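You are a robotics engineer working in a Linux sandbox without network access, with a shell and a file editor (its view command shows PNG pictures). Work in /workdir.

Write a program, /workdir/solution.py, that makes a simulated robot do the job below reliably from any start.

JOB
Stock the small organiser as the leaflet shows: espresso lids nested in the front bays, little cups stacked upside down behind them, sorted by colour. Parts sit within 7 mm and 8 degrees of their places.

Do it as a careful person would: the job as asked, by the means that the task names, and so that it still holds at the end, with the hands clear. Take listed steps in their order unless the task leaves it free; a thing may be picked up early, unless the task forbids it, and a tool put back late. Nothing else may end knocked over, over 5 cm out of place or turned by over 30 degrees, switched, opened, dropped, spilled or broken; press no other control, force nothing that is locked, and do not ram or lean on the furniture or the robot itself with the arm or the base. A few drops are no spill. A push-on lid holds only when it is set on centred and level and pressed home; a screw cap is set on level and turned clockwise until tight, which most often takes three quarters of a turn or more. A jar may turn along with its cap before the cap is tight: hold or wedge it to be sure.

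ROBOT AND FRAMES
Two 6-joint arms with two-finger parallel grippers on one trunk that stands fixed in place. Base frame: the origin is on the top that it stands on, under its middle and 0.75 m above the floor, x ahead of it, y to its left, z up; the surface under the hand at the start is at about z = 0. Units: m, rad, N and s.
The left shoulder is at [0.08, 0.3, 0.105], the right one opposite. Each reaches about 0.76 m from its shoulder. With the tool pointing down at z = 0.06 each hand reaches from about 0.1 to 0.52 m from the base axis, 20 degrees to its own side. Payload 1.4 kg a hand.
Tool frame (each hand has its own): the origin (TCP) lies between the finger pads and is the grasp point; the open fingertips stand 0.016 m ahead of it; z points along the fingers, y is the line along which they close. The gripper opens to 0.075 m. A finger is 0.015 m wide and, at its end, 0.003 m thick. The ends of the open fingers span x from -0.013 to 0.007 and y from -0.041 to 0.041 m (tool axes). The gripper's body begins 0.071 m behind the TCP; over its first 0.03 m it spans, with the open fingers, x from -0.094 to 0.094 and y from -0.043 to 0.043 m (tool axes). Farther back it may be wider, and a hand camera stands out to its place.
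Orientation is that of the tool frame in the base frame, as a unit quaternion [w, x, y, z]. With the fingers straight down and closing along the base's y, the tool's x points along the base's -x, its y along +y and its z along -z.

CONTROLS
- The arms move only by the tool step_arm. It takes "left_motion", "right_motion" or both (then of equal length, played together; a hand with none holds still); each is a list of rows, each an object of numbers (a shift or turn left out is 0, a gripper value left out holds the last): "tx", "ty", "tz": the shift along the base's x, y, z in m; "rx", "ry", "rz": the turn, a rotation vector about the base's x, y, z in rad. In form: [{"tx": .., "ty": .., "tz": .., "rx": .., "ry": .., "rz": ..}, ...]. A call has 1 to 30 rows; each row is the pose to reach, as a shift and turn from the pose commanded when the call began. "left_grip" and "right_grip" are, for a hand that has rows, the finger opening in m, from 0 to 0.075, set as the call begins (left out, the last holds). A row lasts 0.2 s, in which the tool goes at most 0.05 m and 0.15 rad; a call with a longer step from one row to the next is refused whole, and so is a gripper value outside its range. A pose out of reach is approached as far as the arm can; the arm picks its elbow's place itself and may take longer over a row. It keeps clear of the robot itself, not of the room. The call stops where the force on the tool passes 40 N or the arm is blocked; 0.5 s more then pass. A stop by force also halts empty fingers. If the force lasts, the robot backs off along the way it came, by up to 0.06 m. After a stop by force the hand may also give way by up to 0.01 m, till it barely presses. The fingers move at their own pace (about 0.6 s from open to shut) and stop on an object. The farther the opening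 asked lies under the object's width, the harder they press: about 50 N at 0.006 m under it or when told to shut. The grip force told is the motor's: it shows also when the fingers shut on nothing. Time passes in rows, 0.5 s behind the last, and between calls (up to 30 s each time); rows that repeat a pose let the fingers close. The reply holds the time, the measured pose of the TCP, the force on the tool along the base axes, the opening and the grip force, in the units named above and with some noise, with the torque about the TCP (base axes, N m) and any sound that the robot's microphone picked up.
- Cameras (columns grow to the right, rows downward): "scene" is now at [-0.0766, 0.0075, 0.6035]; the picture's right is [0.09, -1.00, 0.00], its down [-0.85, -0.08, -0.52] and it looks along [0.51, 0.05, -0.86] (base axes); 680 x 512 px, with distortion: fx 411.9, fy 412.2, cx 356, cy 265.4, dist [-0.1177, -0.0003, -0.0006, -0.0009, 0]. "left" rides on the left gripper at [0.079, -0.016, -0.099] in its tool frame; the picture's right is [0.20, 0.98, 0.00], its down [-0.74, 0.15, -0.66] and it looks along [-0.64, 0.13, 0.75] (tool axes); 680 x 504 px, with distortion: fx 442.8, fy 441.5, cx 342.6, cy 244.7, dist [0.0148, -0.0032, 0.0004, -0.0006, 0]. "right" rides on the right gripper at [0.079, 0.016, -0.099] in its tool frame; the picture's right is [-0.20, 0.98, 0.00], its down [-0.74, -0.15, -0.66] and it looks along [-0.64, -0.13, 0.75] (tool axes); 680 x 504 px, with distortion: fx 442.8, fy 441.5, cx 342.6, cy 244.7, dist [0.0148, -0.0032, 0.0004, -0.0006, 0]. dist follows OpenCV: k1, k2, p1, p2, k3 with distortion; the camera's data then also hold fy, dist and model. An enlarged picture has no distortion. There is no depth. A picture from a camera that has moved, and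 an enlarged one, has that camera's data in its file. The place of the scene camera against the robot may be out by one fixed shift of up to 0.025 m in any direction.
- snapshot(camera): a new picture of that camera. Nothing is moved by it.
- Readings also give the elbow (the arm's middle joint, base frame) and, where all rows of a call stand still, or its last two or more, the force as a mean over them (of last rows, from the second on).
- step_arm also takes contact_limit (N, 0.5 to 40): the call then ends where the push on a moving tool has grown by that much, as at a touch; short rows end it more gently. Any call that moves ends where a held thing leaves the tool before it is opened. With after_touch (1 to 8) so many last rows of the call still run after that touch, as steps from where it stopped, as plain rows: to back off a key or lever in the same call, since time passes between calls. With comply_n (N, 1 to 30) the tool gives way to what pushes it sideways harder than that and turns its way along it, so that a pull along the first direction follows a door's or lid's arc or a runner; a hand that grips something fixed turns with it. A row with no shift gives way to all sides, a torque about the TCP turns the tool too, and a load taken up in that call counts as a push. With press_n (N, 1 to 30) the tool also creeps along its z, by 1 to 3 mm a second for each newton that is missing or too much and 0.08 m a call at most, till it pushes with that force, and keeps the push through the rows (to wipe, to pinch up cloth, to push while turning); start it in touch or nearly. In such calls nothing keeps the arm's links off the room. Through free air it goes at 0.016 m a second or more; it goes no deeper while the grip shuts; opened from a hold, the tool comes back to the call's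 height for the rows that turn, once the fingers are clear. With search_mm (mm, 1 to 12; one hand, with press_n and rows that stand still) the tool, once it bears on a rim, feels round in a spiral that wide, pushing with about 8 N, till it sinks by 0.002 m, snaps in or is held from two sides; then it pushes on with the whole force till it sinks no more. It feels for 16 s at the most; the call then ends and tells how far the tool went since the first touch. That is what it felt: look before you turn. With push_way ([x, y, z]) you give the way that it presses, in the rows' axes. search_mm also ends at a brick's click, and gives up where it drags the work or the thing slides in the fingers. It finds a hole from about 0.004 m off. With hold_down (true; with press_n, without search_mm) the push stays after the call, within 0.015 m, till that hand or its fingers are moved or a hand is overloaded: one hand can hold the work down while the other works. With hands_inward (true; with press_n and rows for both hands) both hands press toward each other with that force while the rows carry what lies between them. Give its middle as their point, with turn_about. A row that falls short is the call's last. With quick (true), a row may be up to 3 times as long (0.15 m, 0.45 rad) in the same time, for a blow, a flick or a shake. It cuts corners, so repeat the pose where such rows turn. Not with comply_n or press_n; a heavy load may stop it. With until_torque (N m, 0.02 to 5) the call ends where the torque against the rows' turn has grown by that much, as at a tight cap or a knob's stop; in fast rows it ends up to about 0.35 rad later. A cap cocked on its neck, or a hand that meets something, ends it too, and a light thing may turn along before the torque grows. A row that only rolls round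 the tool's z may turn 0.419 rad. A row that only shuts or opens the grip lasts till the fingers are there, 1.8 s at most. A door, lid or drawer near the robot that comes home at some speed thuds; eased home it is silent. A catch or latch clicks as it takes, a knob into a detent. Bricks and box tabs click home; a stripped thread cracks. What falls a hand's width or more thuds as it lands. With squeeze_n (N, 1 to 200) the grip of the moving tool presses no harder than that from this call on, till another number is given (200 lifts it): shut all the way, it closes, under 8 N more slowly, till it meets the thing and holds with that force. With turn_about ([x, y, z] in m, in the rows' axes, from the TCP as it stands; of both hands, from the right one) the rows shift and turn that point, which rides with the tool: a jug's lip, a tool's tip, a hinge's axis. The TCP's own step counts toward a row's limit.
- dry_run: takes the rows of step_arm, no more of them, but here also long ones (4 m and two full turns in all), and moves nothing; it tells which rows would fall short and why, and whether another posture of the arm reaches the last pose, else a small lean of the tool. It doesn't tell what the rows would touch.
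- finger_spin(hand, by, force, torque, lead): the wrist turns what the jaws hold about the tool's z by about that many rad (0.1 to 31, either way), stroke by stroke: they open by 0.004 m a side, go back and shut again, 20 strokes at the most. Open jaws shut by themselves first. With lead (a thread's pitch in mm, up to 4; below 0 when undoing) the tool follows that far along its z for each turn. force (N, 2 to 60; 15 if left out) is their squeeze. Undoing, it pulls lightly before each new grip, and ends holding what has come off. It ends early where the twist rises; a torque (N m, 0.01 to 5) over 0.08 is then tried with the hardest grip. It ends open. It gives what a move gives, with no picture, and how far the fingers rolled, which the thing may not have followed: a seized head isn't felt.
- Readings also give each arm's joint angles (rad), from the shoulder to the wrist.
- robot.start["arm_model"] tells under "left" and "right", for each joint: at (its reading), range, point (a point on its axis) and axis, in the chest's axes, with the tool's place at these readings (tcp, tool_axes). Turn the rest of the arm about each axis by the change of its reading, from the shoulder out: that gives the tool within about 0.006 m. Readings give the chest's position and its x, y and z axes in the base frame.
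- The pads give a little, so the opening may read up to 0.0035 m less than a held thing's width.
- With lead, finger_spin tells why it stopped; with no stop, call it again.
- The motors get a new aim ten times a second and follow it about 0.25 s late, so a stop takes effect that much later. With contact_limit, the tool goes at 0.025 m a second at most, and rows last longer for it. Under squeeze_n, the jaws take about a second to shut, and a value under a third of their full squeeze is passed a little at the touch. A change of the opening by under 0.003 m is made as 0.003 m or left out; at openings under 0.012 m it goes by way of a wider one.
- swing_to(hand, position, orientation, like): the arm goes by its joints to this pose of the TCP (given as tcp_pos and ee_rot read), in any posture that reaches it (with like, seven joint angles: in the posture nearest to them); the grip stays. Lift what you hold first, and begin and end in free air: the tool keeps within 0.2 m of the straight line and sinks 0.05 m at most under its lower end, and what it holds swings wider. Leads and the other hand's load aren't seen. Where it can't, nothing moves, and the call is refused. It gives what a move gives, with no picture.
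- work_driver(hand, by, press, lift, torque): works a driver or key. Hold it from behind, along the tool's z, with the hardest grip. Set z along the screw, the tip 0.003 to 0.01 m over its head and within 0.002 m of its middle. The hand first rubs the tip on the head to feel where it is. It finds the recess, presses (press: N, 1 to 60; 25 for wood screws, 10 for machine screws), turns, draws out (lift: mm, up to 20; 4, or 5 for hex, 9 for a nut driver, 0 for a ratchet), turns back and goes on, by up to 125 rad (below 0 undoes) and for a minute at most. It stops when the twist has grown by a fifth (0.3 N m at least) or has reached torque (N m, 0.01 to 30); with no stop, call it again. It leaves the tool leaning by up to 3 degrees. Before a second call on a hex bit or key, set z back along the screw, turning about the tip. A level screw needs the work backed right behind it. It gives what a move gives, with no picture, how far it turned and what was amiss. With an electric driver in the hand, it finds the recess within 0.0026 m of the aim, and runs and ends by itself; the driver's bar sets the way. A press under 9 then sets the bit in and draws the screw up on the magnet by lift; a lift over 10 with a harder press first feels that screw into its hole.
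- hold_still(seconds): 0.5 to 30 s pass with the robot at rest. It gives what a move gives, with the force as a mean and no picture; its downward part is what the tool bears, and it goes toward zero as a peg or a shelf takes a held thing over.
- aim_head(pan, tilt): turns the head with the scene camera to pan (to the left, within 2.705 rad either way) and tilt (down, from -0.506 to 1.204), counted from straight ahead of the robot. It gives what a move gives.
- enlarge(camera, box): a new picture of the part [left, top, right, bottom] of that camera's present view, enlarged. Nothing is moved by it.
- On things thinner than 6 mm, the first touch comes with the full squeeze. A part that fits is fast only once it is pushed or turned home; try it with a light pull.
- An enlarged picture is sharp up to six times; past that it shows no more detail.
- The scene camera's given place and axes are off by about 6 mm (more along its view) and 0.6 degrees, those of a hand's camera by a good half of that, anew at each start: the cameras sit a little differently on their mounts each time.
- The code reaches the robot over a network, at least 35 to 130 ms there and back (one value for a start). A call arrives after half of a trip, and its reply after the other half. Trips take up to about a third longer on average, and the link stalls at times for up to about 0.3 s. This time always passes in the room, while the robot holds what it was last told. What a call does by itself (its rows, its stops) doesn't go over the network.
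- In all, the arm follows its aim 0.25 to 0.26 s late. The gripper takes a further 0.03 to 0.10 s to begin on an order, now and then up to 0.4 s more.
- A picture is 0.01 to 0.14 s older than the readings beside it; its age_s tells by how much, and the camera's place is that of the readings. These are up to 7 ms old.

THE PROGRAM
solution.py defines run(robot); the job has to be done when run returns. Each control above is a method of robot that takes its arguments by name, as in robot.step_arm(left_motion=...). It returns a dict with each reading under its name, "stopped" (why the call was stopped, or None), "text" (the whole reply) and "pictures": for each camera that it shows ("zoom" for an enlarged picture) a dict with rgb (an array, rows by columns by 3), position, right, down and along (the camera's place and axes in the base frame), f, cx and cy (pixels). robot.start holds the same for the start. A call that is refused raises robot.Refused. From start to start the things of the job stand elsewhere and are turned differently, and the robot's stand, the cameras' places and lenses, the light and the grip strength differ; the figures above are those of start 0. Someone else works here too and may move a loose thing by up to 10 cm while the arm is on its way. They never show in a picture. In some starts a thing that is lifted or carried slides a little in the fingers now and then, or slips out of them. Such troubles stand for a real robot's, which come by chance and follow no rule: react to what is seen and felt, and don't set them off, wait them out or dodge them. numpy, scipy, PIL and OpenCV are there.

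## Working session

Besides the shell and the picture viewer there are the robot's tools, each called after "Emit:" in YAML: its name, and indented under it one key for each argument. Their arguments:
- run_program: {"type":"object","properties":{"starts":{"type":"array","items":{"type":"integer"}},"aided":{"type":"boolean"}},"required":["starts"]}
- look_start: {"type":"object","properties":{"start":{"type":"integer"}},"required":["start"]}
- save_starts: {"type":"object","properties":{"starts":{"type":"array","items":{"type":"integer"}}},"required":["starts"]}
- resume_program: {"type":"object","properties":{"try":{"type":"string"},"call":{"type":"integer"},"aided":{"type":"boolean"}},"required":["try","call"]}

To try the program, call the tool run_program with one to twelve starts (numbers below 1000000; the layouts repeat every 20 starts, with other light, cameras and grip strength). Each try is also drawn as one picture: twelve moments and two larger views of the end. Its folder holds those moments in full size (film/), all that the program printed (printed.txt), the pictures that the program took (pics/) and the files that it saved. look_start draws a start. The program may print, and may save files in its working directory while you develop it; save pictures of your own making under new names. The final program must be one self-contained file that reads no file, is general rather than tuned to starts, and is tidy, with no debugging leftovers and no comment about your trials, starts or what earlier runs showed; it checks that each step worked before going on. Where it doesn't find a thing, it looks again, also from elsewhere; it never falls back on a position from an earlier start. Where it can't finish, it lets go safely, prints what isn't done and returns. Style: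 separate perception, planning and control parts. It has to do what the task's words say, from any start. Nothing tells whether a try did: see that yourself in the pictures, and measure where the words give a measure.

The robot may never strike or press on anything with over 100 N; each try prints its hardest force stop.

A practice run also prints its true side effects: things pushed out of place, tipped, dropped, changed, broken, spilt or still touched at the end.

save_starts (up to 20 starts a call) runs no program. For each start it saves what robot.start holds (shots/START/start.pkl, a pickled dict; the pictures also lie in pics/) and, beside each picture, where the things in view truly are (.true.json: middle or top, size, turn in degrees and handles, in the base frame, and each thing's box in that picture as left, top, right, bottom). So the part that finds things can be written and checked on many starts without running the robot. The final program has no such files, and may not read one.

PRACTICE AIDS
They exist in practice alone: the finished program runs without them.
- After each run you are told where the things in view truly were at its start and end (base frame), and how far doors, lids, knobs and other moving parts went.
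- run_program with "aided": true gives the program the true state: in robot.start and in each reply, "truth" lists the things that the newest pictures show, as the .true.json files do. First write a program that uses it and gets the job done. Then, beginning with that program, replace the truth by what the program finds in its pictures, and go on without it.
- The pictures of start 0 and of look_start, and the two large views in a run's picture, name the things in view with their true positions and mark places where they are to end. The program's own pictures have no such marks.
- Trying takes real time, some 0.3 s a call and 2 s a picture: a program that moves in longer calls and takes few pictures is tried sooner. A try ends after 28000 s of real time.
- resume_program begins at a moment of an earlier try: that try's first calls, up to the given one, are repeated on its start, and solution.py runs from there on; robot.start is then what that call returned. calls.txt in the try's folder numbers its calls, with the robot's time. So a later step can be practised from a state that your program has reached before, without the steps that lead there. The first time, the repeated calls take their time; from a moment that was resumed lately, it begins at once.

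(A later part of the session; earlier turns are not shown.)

```bash
cd /workdir; cat src/h_control.py src/i_job.py; cat rec.py
```

```text
# =============================================================================
# Control: one arm with its gripper and camera
# =============================================================================

ROW_KEYS = ("tx", "ty", "tz", "rx", "ry", "rz")


class Trouble(Exception):
    """A step did not work out; the table has to be looked at afresh."""


class Arm:
    def __init__(self, robot, name):
        self.robot, self.name, self.state = robot, name, robot.start
        self.model = ArmModel(robot.start["arm_model"][name], robot.start["chest position"])
        self.mount = inverse(self.reading) @ View(robot.start["pictures"][name]).pose

    @property
    def reading(self):
        w, x, y, z = self.state[f"{self.name}_ee_rot"]
        return make_pose(self.state[f"{self.name}_tcp_pos"], Rotation.from_quat([x, y, z, w]).as_matrix())

    @property
    def joints(self):
        return np.array(self.state[f"{self.name}_joint angles"])[self.model.used]

    @property
    def pose(self):
        """Where the tool is believed to be truly."""
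        return self.model.true_pose(self.reading, self.joints)

    @property
    def gap(self):
        return self.state[f"{self.name}_finger_gap"]

    @property
    def feels_part(self):
        return self.state[f"{self.name}_grip_force"] > 0.35

    def step(self, steps, grip=None):
        """Plays rows of shifts and turns from the pose last commanded; tells whether they all ran."""
        options = {f"{self.name}_motion": [dict(zip(ROW_KEYS, map(float, step))) for step in steps]}
        if grip is not None:
            options[f"{self.name}_grip"] = float(grip)
        try:
            self.state = self.robot.step_arm(**options)
        except self.robot.Refused as refusal:
            raise Trouble(f"the {self.name} arm refused a move: {refusal}")
        stop = self.state["stopped"]
        if stop or "out of reach" in self.state["text"]: log('STOP', stop=stop, arm=self)  #DEV
        # A part that gives in the grip may be told as gone while the fingers still bear on it.
        if stop and not ("left the tool" in stop and (self.feels_part or not np.any(steps))):
            raise Trouble(f"the {self.name} arm stopped: {stop}")
        return not stop and "out of reach" not in self.state["text"]

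    def grip(self, opening):
        if not self.step([np.zeros(6)], opening):
            self.step([np.zeros(6)])

    def follow(self, goals, pace=0.03, grip=None):
        """Moves through these true poses, pace metres a row. A goal that is just out of reach is passed by."""
        goals = list(self.model.solve(np.array(goals))[0])
        for _ in range(4):
            if self._play(goals, pace, grip):
                return
            apart = [np.linalg.norm(difference(goal, self.reading) * (1, 1, 1, 0.1, 0.1, 0.1)) for goal in goals]
            goals = goals[min(int(np.argmin(apart)) + 1, len(goals) - 1):]
            if apart[-1] < 6 * MM:
                return
        raise Trouble(f"the {self.name} arm does not get to where it should")

    def _play(self, readings, pace, grip):
        corners = [self.reading, *readings]
        steps = np.array([difference(b, a) for a, b in zip(corners, corners[1:])])
        lengths = np.maximum(np.linalg.norm(steps[:, :3], axis=1) / pace, np.linalg.norm(steps[:, 3:], axis=1) / 0.14)
        marks = np.r_[0, np.cumsum(lengths + 1e-9)]
        places = np.interp(np.linspace(0, marks[-1], int(marks[-1]) + 2), marks, np.arange(len(marks)))
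        legs = np.minimum(places.astype(int), len(steps) - 1)
        rows = [moved(corners[leg], (place - leg) * steps[leg]) for leg, place in zip(legs, places)]
        return all(self.step([difference(row, rows[first]) for row in rows[first + 1:first + 21]], grip)
                   for first in range(0, len(rows) - 1, 20))

    def near(self, goal, within):
        step = difference(goal, self.pose)
        return np.linalg.norm(step[:3]) < within and np.linalg.norm(step[3:]) < 0.6 * DEG * within / MM

    def settle(self, goal, within=2 * MM):
        """Works off what the soft joints leave of the way to goal."""
        for _ in range(2):
            if self.near(goal, within):
                return
            self.follow([goal])
        if not self.near(goal, within + 6 * MM):
            raise Trouble(f"the {self.name} arm does not get to where it should")

    def descend(self, goal):
        """Goes down to goal ever more slowly, so that each leg works off the lag of the one before."""
        for above, pace in ((40 * MM, 0.015), (20 * MM, 0.012), (8 * MM, 0.008), (0.0, 0.004)):
            stage = shifted(goal, above * UP)
            if self.pose[2, 3] > stage[2, 3] + 0.35 * above:
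                self.follow([stage], pace)
                log('down', err=difference(goal, self.pose), arm=self)  #DEV
                lacking = stage[:3, 3] - self.pose[:3, 3]
                if np.linalg.norm(np.minimum(lacking, (np.inf, np.inf, 0))) > 8 * MM:
                    raise Trouble(f"something is in the {self.name} hand's way")
        if self.pose[2, 3] > goal[2, 3] + 2 * MM:
            self.follow([goal])
            log('down+', err=difference(goal, self.pose), arm=self)  #DEV

    def picture(self):
        return self.robot.snapshot(camera=self.name)["pictures"][self.name]

    def view(self, picture=None):
        """A picture of the hand's camera from where it is now, with the fingers masked."""
        view = View(picture or self.picture(), self.pose @ self.mount)
        for hull in FingersShape(self.gap).hulls():
            view.cover(apply(self.pose, hull))
        return view

    def find_mount(self, picture):
        """Measures the camera's true place on the gripper from how it sees the fingers; tells if that worked."""
        fit = search_outline(View(picture, self.mount), FingersShape(self.gap), np.eye(4),
                             belief(3 * MM, 0.3 * DEG), 8 * MM, 4 * MM)
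        log('mount', fit=fit, err=difference(fit.pose, np.eye(4)))  #DEV
        if fit.support > 0.55:
            self.mount = inverse(fit.pose) @ self.mount
        return fit.support > 0.55

    def locate(self, view, shape, pose, lately=None):
        """Finds a thing that stands near pose, and learns from that where the tool is.

        Returns the thing's pose as the tool now has it, or None; lately is what the look just before returned.
        The view's pose is brought up to date.
        """
        tool, carry = self.pose, np.eye(6)
        carry[:3, 3:] = np.cross(np.eye(3), pose[:3, 3] - tool[:3, 3]).T
        if lately is None:
            doubt = carry @ self.model.doubt(self.joints) @ carry.T
            reach = min(5 * MM + 2.5 * np.sqrt(np.diag(doubt)[:3].max()), 0.06)
            turns = np.outer((0, -4, 4) if shape is ORGANISER else 0, UP) * DEG
            spread = 2 * doubt + belief(reach / 2, 0.0, yaw=3 * DEG, height=0.0)
            fit = search_outline(view, shape, pose, spread, reach, min(reach / 2, 0.016), turns)
        else:
            fit = search_outline(view, shape, lately, belief(3 * MM, 0.7 * DEG), 4 * MM, tries=2)
        log('locate', fit=fit, err=difference(fit.pose, pose if lately is None else lately), again=lately is not None)  #DEV
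        if lately is not None and (fit.seen < 0.1 or fit.seen < 0.2 and 0.33 < fit.support < 0.45):
            return lately
        if fit.support < (0.45 if shape is ORGANISER else 0.37) or fit.seen < 0.1:
            self.model.forget(0.05)
            return None
        in_tool = inverse(tool) @ fit.pose
        noise = belief(2 * MM, 0.1 * DEG, yaw=0.5 * DEG if shape is ORGANISER else 1.0, height=0.5 * MM)
        back = np.linalg.inv(carry)
        self.model.learn(self.joints, back @ difference(pose, fit.pose), back @ (4 * fit.spread + noise) @ back.T)
        view.pose = self.pose @ self.mount
        return self.pose @ in_tool

    def squeezed(self, part, in_hand):
        """How the grip puts the part out of shape, as a pose that isn't rigid."""
        closing, squeeze = in_hand[1, :3], min(self.gap / HANDLING[part.shape].width, 1.0)
        return make_pose(rotation=np.eye(3) + (squeeze - 1) * np.outer(closing, closing))

    def held_turn(self, view, part, in_hand):
        """How far the held part's mark lies from where in_hand has it, or None if it isn't seen near there."""
        angle = mark_turn(view, part.shape, self.pose @ in_hand @ self.squeezed(part, in_hand), part.colour)
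        return angle if angle is not None and abs(angle) < 40 * DEG else None

    def see_held(self, view, part, in_hand):
        """The part's pose in the tool, looked for near in_hand; None if it can't be made out."""
        shape = SqueezedShape(part.shape, self.squeezed(part, in_hand)[:3, :3])
        expected, spread = self.pose @ in_hand, belief(4 * MM, 3 * DEG)
        fits = likely_fits(view, shape, expected, spread, 8 * MM, 8 * MM, tries=6)
        fits.append(fit_outline(view, shape, expected, spread))
        poses = [inverse(self.pose) @ fit.pose for fit in fits]
        turns = [self.held_turn(view, part, pose) for pose in poses]
        # An outline may also lie well on other edges of the part, but then its mark is not found.
        scores = [fit.support + 0.2 * (angle is not None) - np.linalg.norm((pose - in_hand)[:3, 3]) / 0.1
                  for fit, pose, angle in zip(fits, poses, turns)]
        best = int(np.argmax(scores))
        log('held' if scores[best] > 0.5 else 'held?', fit=fits[best], err=difference(self.pose @ spun(poses[best], turns[best] or 0.0), expected), arm=self, mark=turns[best])  #DEV
        return spun(poses[best], turns[best] or 0.0) if scores[best] > 0.5 else None


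# =============================================================================
# The job
# =============================================================================

class Job:
    """Moves one part at a time, and looks over the table with both arms at rest before each move."""
    PATIENCE = 7      # steps in a row that may fail
    MOST_STEPS = 70
    DEMANDS = (0.8, 0.9, 1.0, 1.0, 1.0, np.inf)    # on a part in its bay, by how often it has been found wanting

    def __init__(self, robot):
        self.robot, self.table = robot, Table()
        self.surveyor = Surveyor(robot, self.table)
        self.arms = {hand: Arm(robot, hand) for hand in HANDS}
        self.planner = None
        self.uncalibrated = list(self.arms.values())
        self.away = None       # the arm that isn't at rest
        self.way_out = None    # the height to which it must rise before it may go sideways
        self.held = None       # the move whose part is in the hand
        self.in_hand = None    # that part's pose in the tool
        self.aim = None        # the hand and the tool pose that are being tried
        self.failures = []     # those that did not work
        self.faults = dict.fromkeys(LEAFLET, 0)

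    def run(self):
        for arm in self.arms.values():
            self.withdraw(arm)
        failed = 0
        for _ in range(self.MOST_STEPS):
            try:
                self.survey()
                if not self.next_step():
                    break
                failed = 0
            except Trouble as trouble:
                print(f"Trying again, because {trouble}.")
                self.failures += [self.aim] if self.aim else []
                failed += 1
            self.aim = None
            self.go_to_rest()
            if failed >= self.PATIENCE:
                break
        self.free_hand()
        self.report()

    def next_step(self):
        """Returns whether there was anything left to do."""
        bay = next((bay for bay in LEAFLET if self.table.lacking(bay)), None)
        if bay is None:
            return False
        if self.uncalibrated:
            self.calibrate(self.uncalibrated[0])
            return True
        move = self.planner.next_move(bay, self.held)
        if move is None:
            raise Trouble(f"none of the {bay} can be found or reached")
        log('MOVE', move=move)  #DEV
        if self.held is None:
            self.pick(move)
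            if self.table.bay_at(move.part.place):
                return True    # the stack that it came from has to be looked at again first
        if move.target.bay is None:
            self.set_down(move)
        else:
            self.stock(move)
        return True

    def free_hand(self):
        """Sets down whatever is still held."""
        for _ in range(3):
            move = self.held and self.planner.setting_down(self.held)
            if move is None:
                return
            try:
                self.set_down(move)
            except Trouble as trouble:
                print(f"Setting down again, because {trouble}.")
                self.failures.append(self.aim)
            self.go_to_rest()

    def report(self):
        for bay in LEAFLET:
            placed = sum(part.deviation(self.table.organiser @ bay.seat(level)) < 1
                         for level, part in enumerate(self.table.stocked[bay]))
            if placed < bay.count:
                print(f"Not done: {bay.count - placed} of the {bay} not in place.")

    def survey(self):
        self.table.carried = [self.held.part] if self.held else []
        if not self.surveyor.survey():
            raise Trouble("the organiser is not to be seen")
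        for bay in LEAFLET:
            for part in bay.own(self.table.loose_in(bay)):
                self.judge(bay, part)
        self.planner = Planner(self.table, {hand: arm.model for hand, arm in self.arms.items()}, self.failures)
        log('survey', table=self.table)  #DEV

    def judge(self, bay, part):
        """Counts a part that lies in its bay as stocked if it sits well. Otherwise it will be taken up again."""
        log('judge', dev=round(part.deviation(self.table.next_seat(bay)), 2))  #DEV
        if part.deviation(self.table.next_seat(bay)) < self.DEMANDS[self.faults[bay]]:
            self.table.loose.remove(part)
            self.table.stocked[bay].append(part)
            self.faults[bay] = 0
        else:
            print(f"The {part} does not sit well.")
            self.faults[bay] += 1

    # ---- Getting about

    def withdraw(self, arm):
        """Takes an arm from where it starts out of the scene camera's sight."""
        found = arm.find_mount(self.robot.start["pictures"][arm.name])
        model = arm.model
        arm.follow([*model.way(arm.pose, model.gate, 8), *model.way(model.gate, model.parking, 12)], grip=OPEN)
        if not found:
            arm.find_mount(arm.picture())

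    def route(self, arm, start, end):
        points = gripper_points(arm.gap)
        if self.held:
            points = np.vstack([points, apply(self.in_hand, self.held.part.shape.hull())])
        return self.planner.route(arm.name, start, end, points)

    def travel(self, arm, goal):
        lead = [arm.pose] if self.away is arm else arm.model.way(arm.pose, arm.model.gate, 12)
        self.away = arm
        arm.follow([*lead, *self.route(arm, lead[-1], goal)])
        arm.settle(goal, 10 * MM)

    def rise(self, arm):
        if self.way_out is not None:
            arm.follow([shifted(arm.pose, (self.way_out - arm.pose[2, 3]) * UP)], pace=0.01)
            self.way_out = None

    def go_to_rest(self):
        for _ in range(3):
            arm = self.away
            if arm is None:
                return
            try:
                self.rise(arm)
                if self.held:
                    self.check_hold(arm)
                gate = arm.model.gate
                arm.follow([*self.route(arm, arm.pose, gate), *arm.model.way(gate, arm.model.parking, 12)],
                           grip=None if self.held else OPEN)
                self.away = None
            except Trouble as trouble:
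                print(f"Drawing back again, because {trouble}.")

    # ---- Looking with a hand's camera

    def calibrate(self, arm):
        """Learns how far the arm's readings are out, by looking at the organiser from two sides."""
        organiser, side = self.table.organiser, arm.model.side
        arm.model.forget()
        for (x, y, z), yaw, lean in (((-0.10, 0.07, 0.125), -20, 15), ((-0.06, 0.12, 0.135), -75, 20)):
            self.travel(arm, organiser @ tool_pose((x, side * y, z), side * yaw * DEG, lean * DEG))
            self.sight_organiser(arm, arm.view())
        self.go_to_rest()
        self.survey()
        if np.linalg.norm(difference(self.table.organiser, organiser) * (1, 1, 1, 0.1, 0.1, 0.1)) > 4 * MM:
            raise Trouble("the organiser has been moved")
        self.uncalibrated.remove(arm)

    def sight_organiser(self, arm, view, lately=None):
        for part in self.table.in_bays():
            if part.shape is CUP:
                view.cover(apply(part.pose, CUP.hull()), 8)
        found = arm.locate(view, ORGANISER, self.table.organiser, lately)
        if found is None:
            raise Trouble("the organiser is not where it was")
        return upright(found[:3, 3], yaw_of(found))

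    def sight_part(self, arm, part, lately=None):
        view = arm.view()
        for hull in self.table.hulls_before(part, view.eye):
            view.cover(hull, 6)
        shape = part.shape if self.table.bay_at(part.place) is None else CrownShape(part.shape)
        found = arm.locate(view, shape, part.pose, lately)
        if found is None:
            raise Trouble(f"the {part} is not there")
        angle = mark_turn(view, part.shape, found, part.colour)
        log('mark', mark=angle)  #DEV
        if angle is not None:
            part.pose = spun(part.pose, yaw_of(inverse(part.pose) @ found) + angle)
            if abs(angle) > 12 * DEG:
                raise Trouble(f"the {part} is turned otherwise than it seemed")
        return make_pose(found[:3, 3], part.pose[:3, :3])

    def check_hold(self, arm):
        """Makes sure that the part is in the hand and notes how it sits; returns the view past it."""
        view, part = arm.view(), self.held.part
        seen = arm.see_held(view, part, self.in_hand)
        if seen is not None:
            self.in_hand = seen
        elif not arm.feels_part:
            self.held = None
            raise Trouble(f"the {part.colour} {part.shape.name} is not in the hand")
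        view.cover(apply(arm.pose @ self.in_hand, part.shape.hull()))
        return view

    def has_turned(self, arm):
        """Whether the held part is seen to have turned in the fingers since it was last checked."""
        angle = arm.held_turn(arm.view(), self.held.part, self.in_hand)
        log('turned', mark=angle, arm=arm)  #DEV
        return angle is not None and abs(angle) > 4.5 * DEG

    # ---- Handling a part

    def come_over(self, arm, site, tool, grip=None):
        """From where the camera looked at the site, to just over this tool pose in it."""
        hover = shifted(tool, site.hover * UP)
        if site.bay is None:
            arm.follow([hover], grip=grip)
        else:
            arm.follow([shifted(tool, site.clear * UP), hover], 0.015, grip)
        arm.settle(hover)
        self.way_out = hover[2, 3]

    def pick(self, move):
        arm, part, site = self.arms[move.hand], move.part, self.planner.site_at(move.part.pose)
        self.aim = move.hand, part.pose @ move.grasp
        self.travel(arm, site.look_from(part.pose @ move.grasp))
        pose = self.sight_part(arm, part)
        self.come_over(arm, site, pose @ move.grasp, site.opening(part.shape))
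        pose = self.sight_part(arm, part, pose)
        on_stack = site.bay is not None and len(self.table.stocked[site.bay]) > 0
        arm.descend(shifted(pose @ move.grasp, on_stack * 1.5 * MM * UP))
        if part.shape is LID and not on_stack:
            arm.step([(0, 0, -2 * MM, 0, 0, 0)])
        for opening in HANDLING[part.shape].closing:
            arm.grip(opening)
        log('grip', err=difference(pose @ move.grasp, arm.pose), arm=arm)  #DEV
        self.table.loose.remove(part)
        self.held, self.in_hand = move, inverse(arm.pose) @ pose
        self.rise(arm)
        self.check_hold(arm)

    def tool_for(self, pose):
        return pose @ inverse(self.in_hand)

    def let_go(self, arm, site):
        part = self.held.part
        arm.grip(site.opening(part.shape))
        log('open', arm=arm)  #DEV
        self.held = None
        self.table.loose.append(Part(part.shape, part.colour, site.pose))
        self.rise(arm)

    def set_down(self, move):
        arm, site = self.arms[move.hand], move.target
        self.aim = move.hand, site.pose @ move.grasp
        self.travel(arm, shifted(self.tool_for(site.pose), site.hover * UP))
        self.check_hold(arm)
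        self.way_out = arm.pose[2, 3]
        arm.descend(shifted(self.tool_for(site.pose), 1.5 * MM * UP))
        self.let_go(arm, site)

    def stock(self, move):
        arm, site, bay = self.arms[move.hand], move.target, move.target.bay
        drop = HANDLING[bay.shape].drop if self.table.stocked[bay] else 2.5 * MM
        seat = inverse(self.table.organiser) @ site.pose
        self.aim = move.hand, site.pose @ move.grasp
        self.travel(arm, site.look_from(self.tool_for(site.pose)))
        organiser = self.sight_organiser(arm, self.check_hold(arm))
        for _ in range(3):
            self.rise(arm)
            self.come_over(arm, site, self.tool_for(organiser @ seat))
            organiser = self.sight_organiser(arm, self.check_hold(arm), organiser)
            tool = self.tool_for(organiser @ seat)
            arm.descend(shifted(tool, drop * UP))
            if not self.has_turned(arm):
                break
        self.let_go(arm, site)
        arm.follow([shifted(tool, site.clear * UP)], grip=OPEN)


def run(robot):
    Job(robot).run()


# ---- dev recording
import pickle as _pk, time as _tm
class Rec:
    def __init__(s,robot):
        s._r=robot; s.start=robot.start; s.Refused=robot.Refused; s.log=[('start',{},robot.start)]; s.truth=robot.start.get('truth'); s.t=0
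    def __getattr__(s,n):
        f=getattr(s._r,n)
        def g(**a):
            r=f(**a); s.log.append((n,a,r)); s.t=r.get('time_s',s.t)
            if r.get('truth'): s.truth=r['truth']
            return r
        return g
    def save(s): _pk.dump(s.log,open('log.pkl','wb'))
np.set_printoptions(precision=1,suppress=True,linewidth=200)
def md(d): return np.r_[d[:3]/MM,d[3:]/DEG]
_R=None; _F=None; _print=print
def print(*a):
    _print(*a)
    if _F: _print('%d t%.0f !!'%(len(_R.log)-1,_R.t),*a,file=_F,flush=True)
def log(tag,fit=None,err=None,arm=None,move=None,table=None,**k):
    o=['%d t%.0f'%(len(_R.log)-1,_R.t) if _R else '',tag]
    if fit is not None: o.append('s%.2f v%.2f'%(fit.support,fit.seen))
    if err is not None: o.append(str(md(err)))
    if arm is not None: o.append('gap %.1f/%.1f Fz %.1f'%(arm.gap/MM,arm.state[arm.name+'_grip_force'],arm.state[arm.name+'_force'][2]))
    if 'mark' in k: m=k.pop('mark'); o.append('mark '+('None' if m is None else '%.0f'%(m/DEG)))
    if move is not None:
        G=move.part.pose@move.grasp; Q=move.target.pose@move.grasp; yaw=lambda G: np.arctan2(-G[0,1],G[1,1])/DEG
        o.append('%s %s lean %.0f yaw %.0f -> %.0f %s cost %.1f'%(move.part,move.hand,np.arcsin(-move.grasp[2,0]*-1)/DEG*-1,yaw(G),yaw(Q),'BAY' if move.target.bay else move.target.pose[:2,3]/MM,move.cost))
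    if table is not None:
        o.append('org %s %.1f loose %d all %s'%(table.organiser[:2,3]/MM,yaw_of(table.organiser)/DEG,len(table.loose),not table.lost()))
    if k: o.append(str(k))
    if tag in('SEAT','survey') and _R and _R.truth:
        T=_R.truth if isinstance(_R.truth,list) else _R.truth['things']
        org=[t for t in T if t['name']=='small organiser']
        if org and tag=='survey':
            O=upright((*org[0]['centre'][:2],0),(org[0]['yaw']+90)*DEG)
            for t in T:
                if t['name'] in('espresso lid','little paper cup'):
                    p=apply(inverse(O),t['centre'])/MM
                    if abs(p[0])<80 and abs(p[1])<101: o.append('\n      TRUE %s %s z %.0f yaw %.0f tilt %s'%(t['name'][-3:],np.array([p[0]-np.sign(p[0])*38.3,p[1]-np.sign(p[1])*49.5]),t['foot_top_z'][0]*1000,t['yaw']-org[0]['yaw'],t['tilt']))
                    elif t['tilt']>3: o.append('\n      TRUE TIPPED %s'%t)
    _print(*o,file=_F,flush=True)
_run=run
def run(robot):
    global _R,_F
    _R=Rec(robot); _F=open('dev.txt','w')
    try: _run(_R)
    finally: _R.save()
```

```bash
cd /workdir; cat t42.py; cat dev.py; cat pv.py; cat ed.py; ls runs | tail -50; grep -l "is not in the hand\|left the tool" runs/*/printed.txt
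```

```text
import glob,re,numpy as np
for f in sorted(glob.glob('runs/01[2-9]_*/dev.txt')):
    first=True; what=''; n=0; out=[]; t0=0
    for l in open(f):
        w=l.split()
        if ' MOVE ' in l: what=' '.join(w[3:5]+w[8:13])
        if ' grip ' in l: first=True; n+=1; t0=int(w[1][1:])
        if ' held ' in l and '[' in l:
            e=np.array(l[l.index('[')+1:l.index(']')].split(),float)
            if abs(e[5])>6.5 or np.linalg.norm(e[:3])>(6 if first else 4.5) or np.hypot(*e[3:5])>5: out.append('   carry %d +%ds %s %s %s'%(n,int(w[1][1:])-t0,what,'first' if first else '',l.strip()[:110]))
            first=False
        if '!!' in l and ('left the tool' in l or 'not in the hand' in l and 'Drawing' not in l): out.append('   carry %d +%ds %s %s'%(n,int(w[1][1:])-t0,what,l.strip()[:110]))
    print(f,n); 
    for o in out: print(o)
import pickle, json, sys, glob, os, dataclasses
exec(''.join(open(f).read() for f in sorted(glob.glob('/workdir/src/*.py'))))
def log(*a,**k): pass
from PIL import Image
from scipy.optimize import least_squares
np.set_printoptions(precision=2,suppress=True,linewidth=170)
def loadlog(d): return {n:e for n,e in pickle.load(open(f'/workdir/runs/{d}/log.pkl','rb')) if 'pic' in e}
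def toolpose(e,h):
    q=e[h+'_ee_rot']; return make_pose(e[h+'_tcp_pos'],Rotation.from_quat([q[1],q[2],q[3],q[0]]).as_matrix())
def draw(view,items,gamma=0.7,scale=1):
    im=(255*(view.rgb/255)**gamma).astype(np.uint8)
    im[view.open==0]=(im[view.open==0]*0.6+np.array([0,0,70])).astype(np.uint8)
    im=cv2.resize(im,None,fx=scale,fy=scale,interpolation=cv2.INTER_CUBIC)
    for it in items:
        shape,pose=it[:2]; col=it[2] if len(it)>2 else (255,0,0)
        _,px,_=outline_in(view,shape,pose)
        for p in px:
            if np.abs(p).max()<3000: cv2.circle(im,tuple(np.rint(((p+0.5)*scale-0.5)*16).astype(int)),14,col,-1,cv2.LINE_AA,4)
    return im
def sheet(ims,out='/workdir/v/a.png',cols=3,scale=1.0):
    ims=[cv2.resize(i,None,fx=scale,fy=scale,interpolation=cv2.INTER_AREA) if scale!=1 else i for i in ims]
    w=max(i.shape[1] for i in ims); h=max(i.shape[0] for i in ims)
    M=np.zeros((h*((len(ims)+cols-1)//cols),w*cols,3),np.uint8)
    for k,i in enumerate(ims): M[(k//cols)*h:(k//cols)*h+i.shape[0],(k%cols)*w:(k%cols)*w+i.shape[1]]=i
    Image.fromarray(M).save(out)
def label(im,t,at=(5,20),s=0.55):
    cv2.putText(im,t,at,0,s,(0,0,0),3); cv2.putText(im,t,at,0,s,(255,255,0),1); return im
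def mmdeg(d): return np.r_[d[:3]/MM,d[3:]/DEG]
def nominal(h):
    s=1 if h=='right' else -1
    R=np.array([[-s*0.2030,0.9792,0],[-0.7384,-s*0.1531,-0.6569],[-0.6432,-s*0.1334,0.7540]]).T
    return make_pose([0.079,s*0.0162,-0.0996],Rotation.from_matrix(R).as_matrix())
U=np.array([MM,MM,MM,DEG,DEG,DEG])
def shapefit(items,mk,v,vsig,iters=4,reach=3):
    """items: [view,arg,key,pose,prior,sig]; joint GN on shape + pose per key"""
    v0=v.copy(); keys=sorted({i[2] for i in items}); poses={i[2]:i[3] for i in items}; pri={i[2]:(i[4],i[5]) for i in items}
    n=len(v)
    for it in range(iters):
        N=n+6*len(keys); H=np.zeros((N,N)); g=np.zeros(N); rs=[]
        for view,arg,key,*_ in items:
            pose=poses[key]; pts,px,nr=outline_in(view,mk(v,arg),pose)
            off,stg=edges_across(view,px,nr,reach); w=stg*np.exp(-0.5*(off/(reach*0.6))**2); k=w.argmax(1); ar=np.arange(len(k))
            r=off[ar,k]; W=((w.max(1)>0.3)&view.shows(px))/(1+(r/1.0)**2)/4
            J=np.zeros((len(r),N))
            for j in range(n):
                for e in (1e-3,-1e-3,1e-5):
                    v2=v.copy(); v2[j]+=e; p2=outline_in(view,mk(v2,arg),pose)[1]
                    if p2.shape==px.shape and np.abs(p2-px).max()<1: J[:,j]=((p2-px)*nr).sum(1)/e; break
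            o=n+6*keys.index(key)
            for j in range(6):
                d=np.zeros(6); d[j]=1e-3*U[j]
                J[:,o+j]=((view.project(apply(moved(pose,d)@inverse(pose),pts))-px)*nr).sum(1)/1e-3
            H+=J.T@(J*W[:,None]); g+=J.T@(W*r); rs.append(r[W>0])
        H[:n,:n]+=np.diag(1/vsig**2); g[:n]+=(v0-v)/vsig**2
        for k in keys:
            o=n+6*keys.index(k); s=np.array(pri[k][1]); H[o:o+6,o:o+6]+=np.diag(1/s**2); g[o:o+6]+=mmdeg(difference(pri[k][0],poses[k]))/s**2
        d=np.linalg.solve(H,g); v=v+d[:n]
        for k in keys: o=n+6*keys.index(k); poses[k]=moved(poses[k],d[o:o+6]*U)
    print(v,'+-',np.sqrt(np.diag(np.linalg.inv(H))[:n]),'res',np.median(np.abs(np.concatenate(rs))),len(np.concatenate(rs)))
    return v,poses
class Replay:
    class Refused(Exception): pass
    def __init__(s,d):
        s.rec=pickle.load(open(glob.glob(f'/workdir/runs/{d}*/log.pkl')[0],'rb')); s.start=s.rec[0][2]; s.k=0
    def __getattr__(s,n):
        def g(**a):
            s.k+=1
            if s.k>=len(s.rec): raise SystemExit('end of log')
            assert s.rec[s.k][0]==n,(s.k,n,s.rec[s.k][0])
            return s.rec[s.k][2]
        return g
from dev import *
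# pv.py run cols scale gamma call call ...   (pictures by call index; a-b ranges take all hand pictures)
d=glob.glob('runs/'+sys.argv[1])[0]; rec=pickle.load(open(d+'/log.pkl','rb')); ims=[]
for a in sys.argv[5:]:
    ks=range(int(a.split('-')[0]),int(a.split('-')[1])+1) if '-' in a else [int(a)]
    for k in ks:
        if k<len(rec):
            for n,p in (rec[k][2].get('pictures') or {}).items():
                if '-' in a and n not in HANDS: continue
                ims.append(label(np.ascontiguousarray((255*(np.asarray(p['rgb'])/255)**float(sys.argv[4])).astype(np.uint8)),'%d %s'%(k,n),(5,30),1.0))
sheet(ims,cols=int(sys.argv[2]),scale=float(sys.argv[3]))
def sub(f,a,b,n=1):
    f='/workdir/src/'+f if '/' not in f else f
    s=open(f).read(); assert a in s,(f,a); open(f,'w').write(s.replace(a,b,n))
def between(f,a,b,new):
    f='/workdir/src/'+f if '/' not in f else f
    s=open(f).read(); i=s.index(a); j=s.index(b,i+1) if b else len(s); open(f,'w').write(s[:i]+new+s[j:])
007_start11
008_start1
008_start12
008_start13
008_start2
008_start23
008_start29
008_start4
008_start6
009_start1
010_start0
010_start1
010_start13
010_start9
011_start0
011_start21
011_start29
011_start33
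012_start21
013_start21
014_start0
014_start21
014_start29
014_start33
015_start0
016_start21
017_start42
017_start43
017_start44
017_start45
017_start46
017_start47
017_start48
017_start50
017_start51
017_start52
018_start63
018_start65
018_start67
018_start68
019_start49
019_start53
019_start54
019_start55
019_start56
019_start57
019_start58
019_start59
019_start60
019_start61
runs/010_start0/printed.txt
runs/010_start1/printed.txt
runs/010_start13/printed.txt
runs/010_start9/printed.txt
runs/011_start0/printed.txt
runs/011_start21/printed.txt
runs/011_start29/printed.txt
runs/018_start63/printed.txt
runs/018_start65/printed.txt
runs/018_start67/printed.txt
runs/018_start68/printed.txt
runs/019_start49/printed.txt
runs/019_start53/printed.txt
runs/019_start61/printed.txt
```

```bash
cd /workdir; python t42.py | cut -c1-170; cat runs/019_start49/printed.txt | head -30; cat runs/019_start53/printed.txt | head -30
```

```text
runs/014_start0/dev.txt 16
   carry 7 +2s black lid left lean 17 yaw 15 first 198 t364 held s0.83 v0.86 [ -1.1   0.6   1.1  -0.2   0.  -10.1] gap 64.0/14.9 Fz -1.5 mark -10
   carry 12 +6s black lid left lean 17 yaw 10  336 t629 held s0.76 v0.87 [ 2.3 -0.8 -0.1 -2.4 -1.1  8.7] gap 64.0/17.3 Fz 1.1 mark 9
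runs/014_start21/dev.txt 14
runs/014_start29/dev.txt 17
runs/014_start33/dev.txt 15
runs/015_start0/dev.txt 0
runs/016_start21/dev.txt 0
runs/017_start42/dev.txt 17
runs/017_start43/dev.txt 18
   carry 1 +31s white cup right lean 17 yaw 1  70 t139 held s0.79 v0.76 [-0.5  2.6 -0.7  0.4  0.3  6.9] gap 48.3/1.7 Fz -1.2 mark 5
runs/017_start44/dev.txt 16
runs/017_start45/dev.txt 16
   carry 14 +1s white lid left lean 24 yaw -41 first 407 t719 held s0.73 v0.86 [-5.5  3.9  3.2 -0.1  1.4 -0.9] gap 63.2/7.3 Fz -0.1 mark -1
runs/017_start46/dev.txt 18
runs/017_start47/dev.txt 18
runs/017_start48/dev.txt 18
runs/017_start50/dev.txt 16
runs/017_start51/dev.txt 17
   carry 15 +7s white lid left lean 24 yaw -41  396 t618 held s0.70 v0.87 [-8.5 -0.6  2.8 -0.5 -1.2  2.2] gap 62.7/5.3 Fz 0.3 mark 2
runs/017_start52/dev.txt 18
   carry 11 +5s black lid left lean -0 yaw -84  310 t520 held s0.85 v0.84 [-2.4  2.5  3.4  0.5  2.2  0. ] gap 64.5/27.8 Fz 0.0 mark 0
runs/018_start63/dev.txt 24
   carry 1 +29s white cup right lean 24 yaw 5  70 t105 held s0.60 v0.81 [ 3.9  2.  -1.3  0.1  0.2  1.7] gap 48.3/0.9 Fz -0.5 mark 2
   carry 8 +19s black lid left lean 17 yaw -71  289 t406 held s0.43 v0.92 [ 7.2 -0.3 -3.5 -0.8 -0.9  0. ] gap 64.5/17.0 Fz -0.9 mark None
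   carry 9 +2s black lid left lean 31 yaw 1 first 344 t473 held s0.73 v0.79 [-6.5  0.4  7.1  1.3 -0.5  0.7] gap 64.0/15.6 Fz -0.7 mark 1
   carry 10 +17s black lid left lean 17 yaw -105  383 t529 held s0.76 v0.86 [-4.  -0.1  2.3 -0.7  1.3  2. ] gap 64.5/20.5 Fz 1.1 mark 2
   carry 11 +1s black lid right lean 17 yaw -12 405 t565 !! Trying again, because the black lid is not in the hand.
   carry 15 +13s black lid left lean 17 yaw -109  504 t736 held s0.45 v0.91 [ 9.   2.  -4.4  0.6  0.7  0. ] gap 64.5/21.2 Fz 0.5 mark None
   carry 16 +1s black lid right lean 24 yaw 8 first 531 t771 held s0.73 v0.88 [-2.6  0.9  0.7  3.2 -5.9  3.9] gap 64.0/15.9 Fz -0.7 mark 4
   carry 17 +6s black lid left lean -0 yaw -84  562 t813 held s0.81 v0.82 [ -0.9   1.7   2.7   0.3   0.7 -12.8] gap 64.0/18.9 Fz 0.9 mark -13
   carry 20 +5s white lid left lean 24 yaw -41  640 t932 held s0.83 v0.85 [-4.2 -0.2  0.4 -0.   3.  -8.1] gap 64.0/17.9 Fz 1.3 mark -8
   carry 22 +7s white lid right lean 17 yaw 130  713 t1032 held s0.89 v0.87 [ -0.2  -0.2  -0.3  -1.4  -0.8 -10.1] gap 64.3/15.8 Fz 0.2 mark -10
   carry 23 +4s white lid right lean 24 yaw -6 741 t1070 !! Trying again, because the right arm stopped: stopped in row 3 (right hand): the held thing left t
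runs/018_start65/dev.txt 21
   carry 4 +3s white cup left lean 17 yaw -32 first 127 t203 held s0.71 v0.80 [ 2.6 -2.8 -0.2 -0.6 -0.3 -7.5] gap 48.0/0.9 Fz 0.3 mark -9
   carry 10 +6s black lid right lean 17 yaw 3  326 t474 held s0.69 v0.85 [-1.6 -6.7  2.8  3.6 -0.5  7. ] gap 64.3/22.1 Fz 0.6 mark 7
runs/018_start67/dev.txt 26
   carry 9 +1s black lid left lean 24 yaw 1 278 t399 !! Trying again, because the black lid is not in the hand.
   carry 17 +0s black lid left lean -0 yaw -99 510 t750 !! Trying again, because the black lid is not in the hand.
runs/018_start68/dev.txt 24
   carry 1 +14s white cup right lean 24 yaw 8  53 t90 held s0.64 v0.81 [ 2.6  1.4 -1.  -0.2  0.9  8.9] gap 48.0/0.9 Fz 0.3 mark 11
   carry 1 +18s white cup right lean 24 yaw 8  57 t94 held s0.86 v0.79 [-2.9 -0.9  1.   0.3 -0.7 -8.7] gap 48.0/1.2 Fz 0.3 mark -10
   carry 3 +1s white cup left lean 17 yaw -0 first 128 t221 held s0.70 v0.78 [ 1.8  1.7  1.   0.4 -2.2 -7.3] gap 47.0/2.4 Fz -0.7 mark -6
   carry 11 +2s black lid left lean 17 yaw -1 first 369 t571 held s0.59 v0.89 [ 2.  -1.1 -0.4  4.7 -2.7  1.1] gap 62.4/3.4 Fz -1.3 mark None
   carry 14 +11s black lid right lean 17 yaw 35  450 t699 held s0.53 v0.87 [ 4.4 -0.6 -2.3  0.5 -0.4  0. ] gap 64.3/26.5 Fz 0.4 mark None
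   carry 14 +15s black lid right lean 17 yaw 35  454 t703 held s0.77 v0.85 [-4.3  0.6  2.2 -0.4  0.4  0.1] gap 64.3/26.3 Fz 0.4 mark 0
   carry 15 +1s black lid left lean -0 yaw -110 479 t739 !! Trying again, because the black lid is not in the hand.
runs/019_start49/dev.txt 18
   carry 16 +6s white lid left lean 31 yaw -36 459 t759 !! Trying again, because the left arm stopped: stopped in row 8 (left hand): the held thing left the 
runs/019_start53/dev.txt 12
   carry 6 +5s black lid left lean 17 yaw -70 199 t309 !! Trying again, because the left arm stopped: stopped in row 11 (left hand): the held thing left the
runs/019_start54/dev.txt 17
runs/019_start55/dev.txt 20
   carry 6 +6s black lid left lean 17 yaw -70  191 t321 held s0.77 v0.88 [ 0.6 -0.3  0.7  1.  -1.5 -9.3] gap 64.0/17.4 Fz 0.4 mark -9
   carry 8 +10s black lid left lean 17 yaw -99  243 t412 held s0.67 v0.86 [ 0.4 -0.1 -0.6 -2.7  0.3 17. ] gap 64.6/20.1 Fz 0.6 mark 17
   carry 16 +7s black lid left lean 17 yaw -115  484 t802 held s0.75 v0.84 [ -1.8  -0.4   1.1  -0.3   0.5 -10.2] gap 63.8/16.6 Fz -1.1 mark -10
runs/019_start56/dev.txt 17
   carry 5 +2s brown cup left lean 24 yaw -16 first 156 t245 held s0.81 v0.79 [ 2.5  2.7  0.9  2.2 -0.9 -6.8] gap 48.2/1.5 Fz -0.3 mark -7
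runs/019_start57/dev.txt 17
   carry 12 +7s black lid left lean -0 yaw -99 first 345 t576 held s0.80 v0.83 [-1.7  3.9  6.8  0.4  2.7 -1. ] gap 64.4/20.4 Fz 0.1 mark -1
   carry 16 +2s white lid left lean -20 yaw -88 first 462 t779 held s0.65 v0.85 [ 1.5 -1.5  0.5 -2.8 -3.3  6.9] gap 64.0/20.3 Fz -0.8 mark 7
runs/019_start58/dev.txt 15
runs/019_start59/dev.txt 16
runs/019_start60/dev.txt 18
runs/019_start61/dev.txt 21
   carry 2 +1s white cup left lean 31 yaw 86 first 102 t190 held s0.55 v0.87 [ 5.8  4.   1.1 -1.  -2.1  0.2] gap 48.1/0.7 Fz -1.0 mark 0
   carry 5 +2s white cup left lean 17 yaw -0 first 195 t336 held s0.75 v0.80 [ 1.4 -3.1  0.1  0.7  0.4  8.6] gap 48.1/0.4 Fz -1.9 mark 10
   carry 10 +2s black lid left lean 17 yaw -94 353 t572 !! Trying again, because the black lid is not in the hand.
   carry 21 +0s white lid left lean 24 yaw -51 first 622 t1026 held s0.72 v0.93 [-7.   4.4  3.8  0.1 -0.8  0.1] gap 64.0/17.6 Fz -0.9 mark 0
Trying again, because the black lid at (0.241, 0.072) is not there.
Trying again, because the left arm stopped: stopped in row 8 (left hand): the held thing left the tool; the commanded pose is now the measured one.
Drawing back again, because the white lid is not in the hand.
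Trying again, because none of the white lids can be found or reached.
Trying again, because none of the white lids can be found or reached.
Trying again, because none of the white lids can be found or reached.
Trying again, because none of the white lids can be found or reached.
Trying again, because none of the white lids can be found or reached.
Trying again, because none of the white lids can be found or reached.
Trying again, because none of the white lids can be found or reached.
Not done: 1 of the white lids not in place.
Trying again, because the left arm stopped: stopped in row 11 (left hand): the held thing left the tool; the commanded pose is now the measured one.
Drawing back again, because the black lid is not in the hand.
Trying again, because none of the black lids can be found or reached.
Trying again, because none of the black lids can be found or reached.
Trying again, because none of the black lids can be found or reached.
Trying again, because none of the black lids can be found or reached.
Trying again, because none of the black lids can be found or reached.
Trying again, because none of the black lids can be found or reached.
Trying again, because none of the black lids can be found or reached.
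Not done: 1 of the black lids not in place.
Not done: 3 of the white lids not in place.
```

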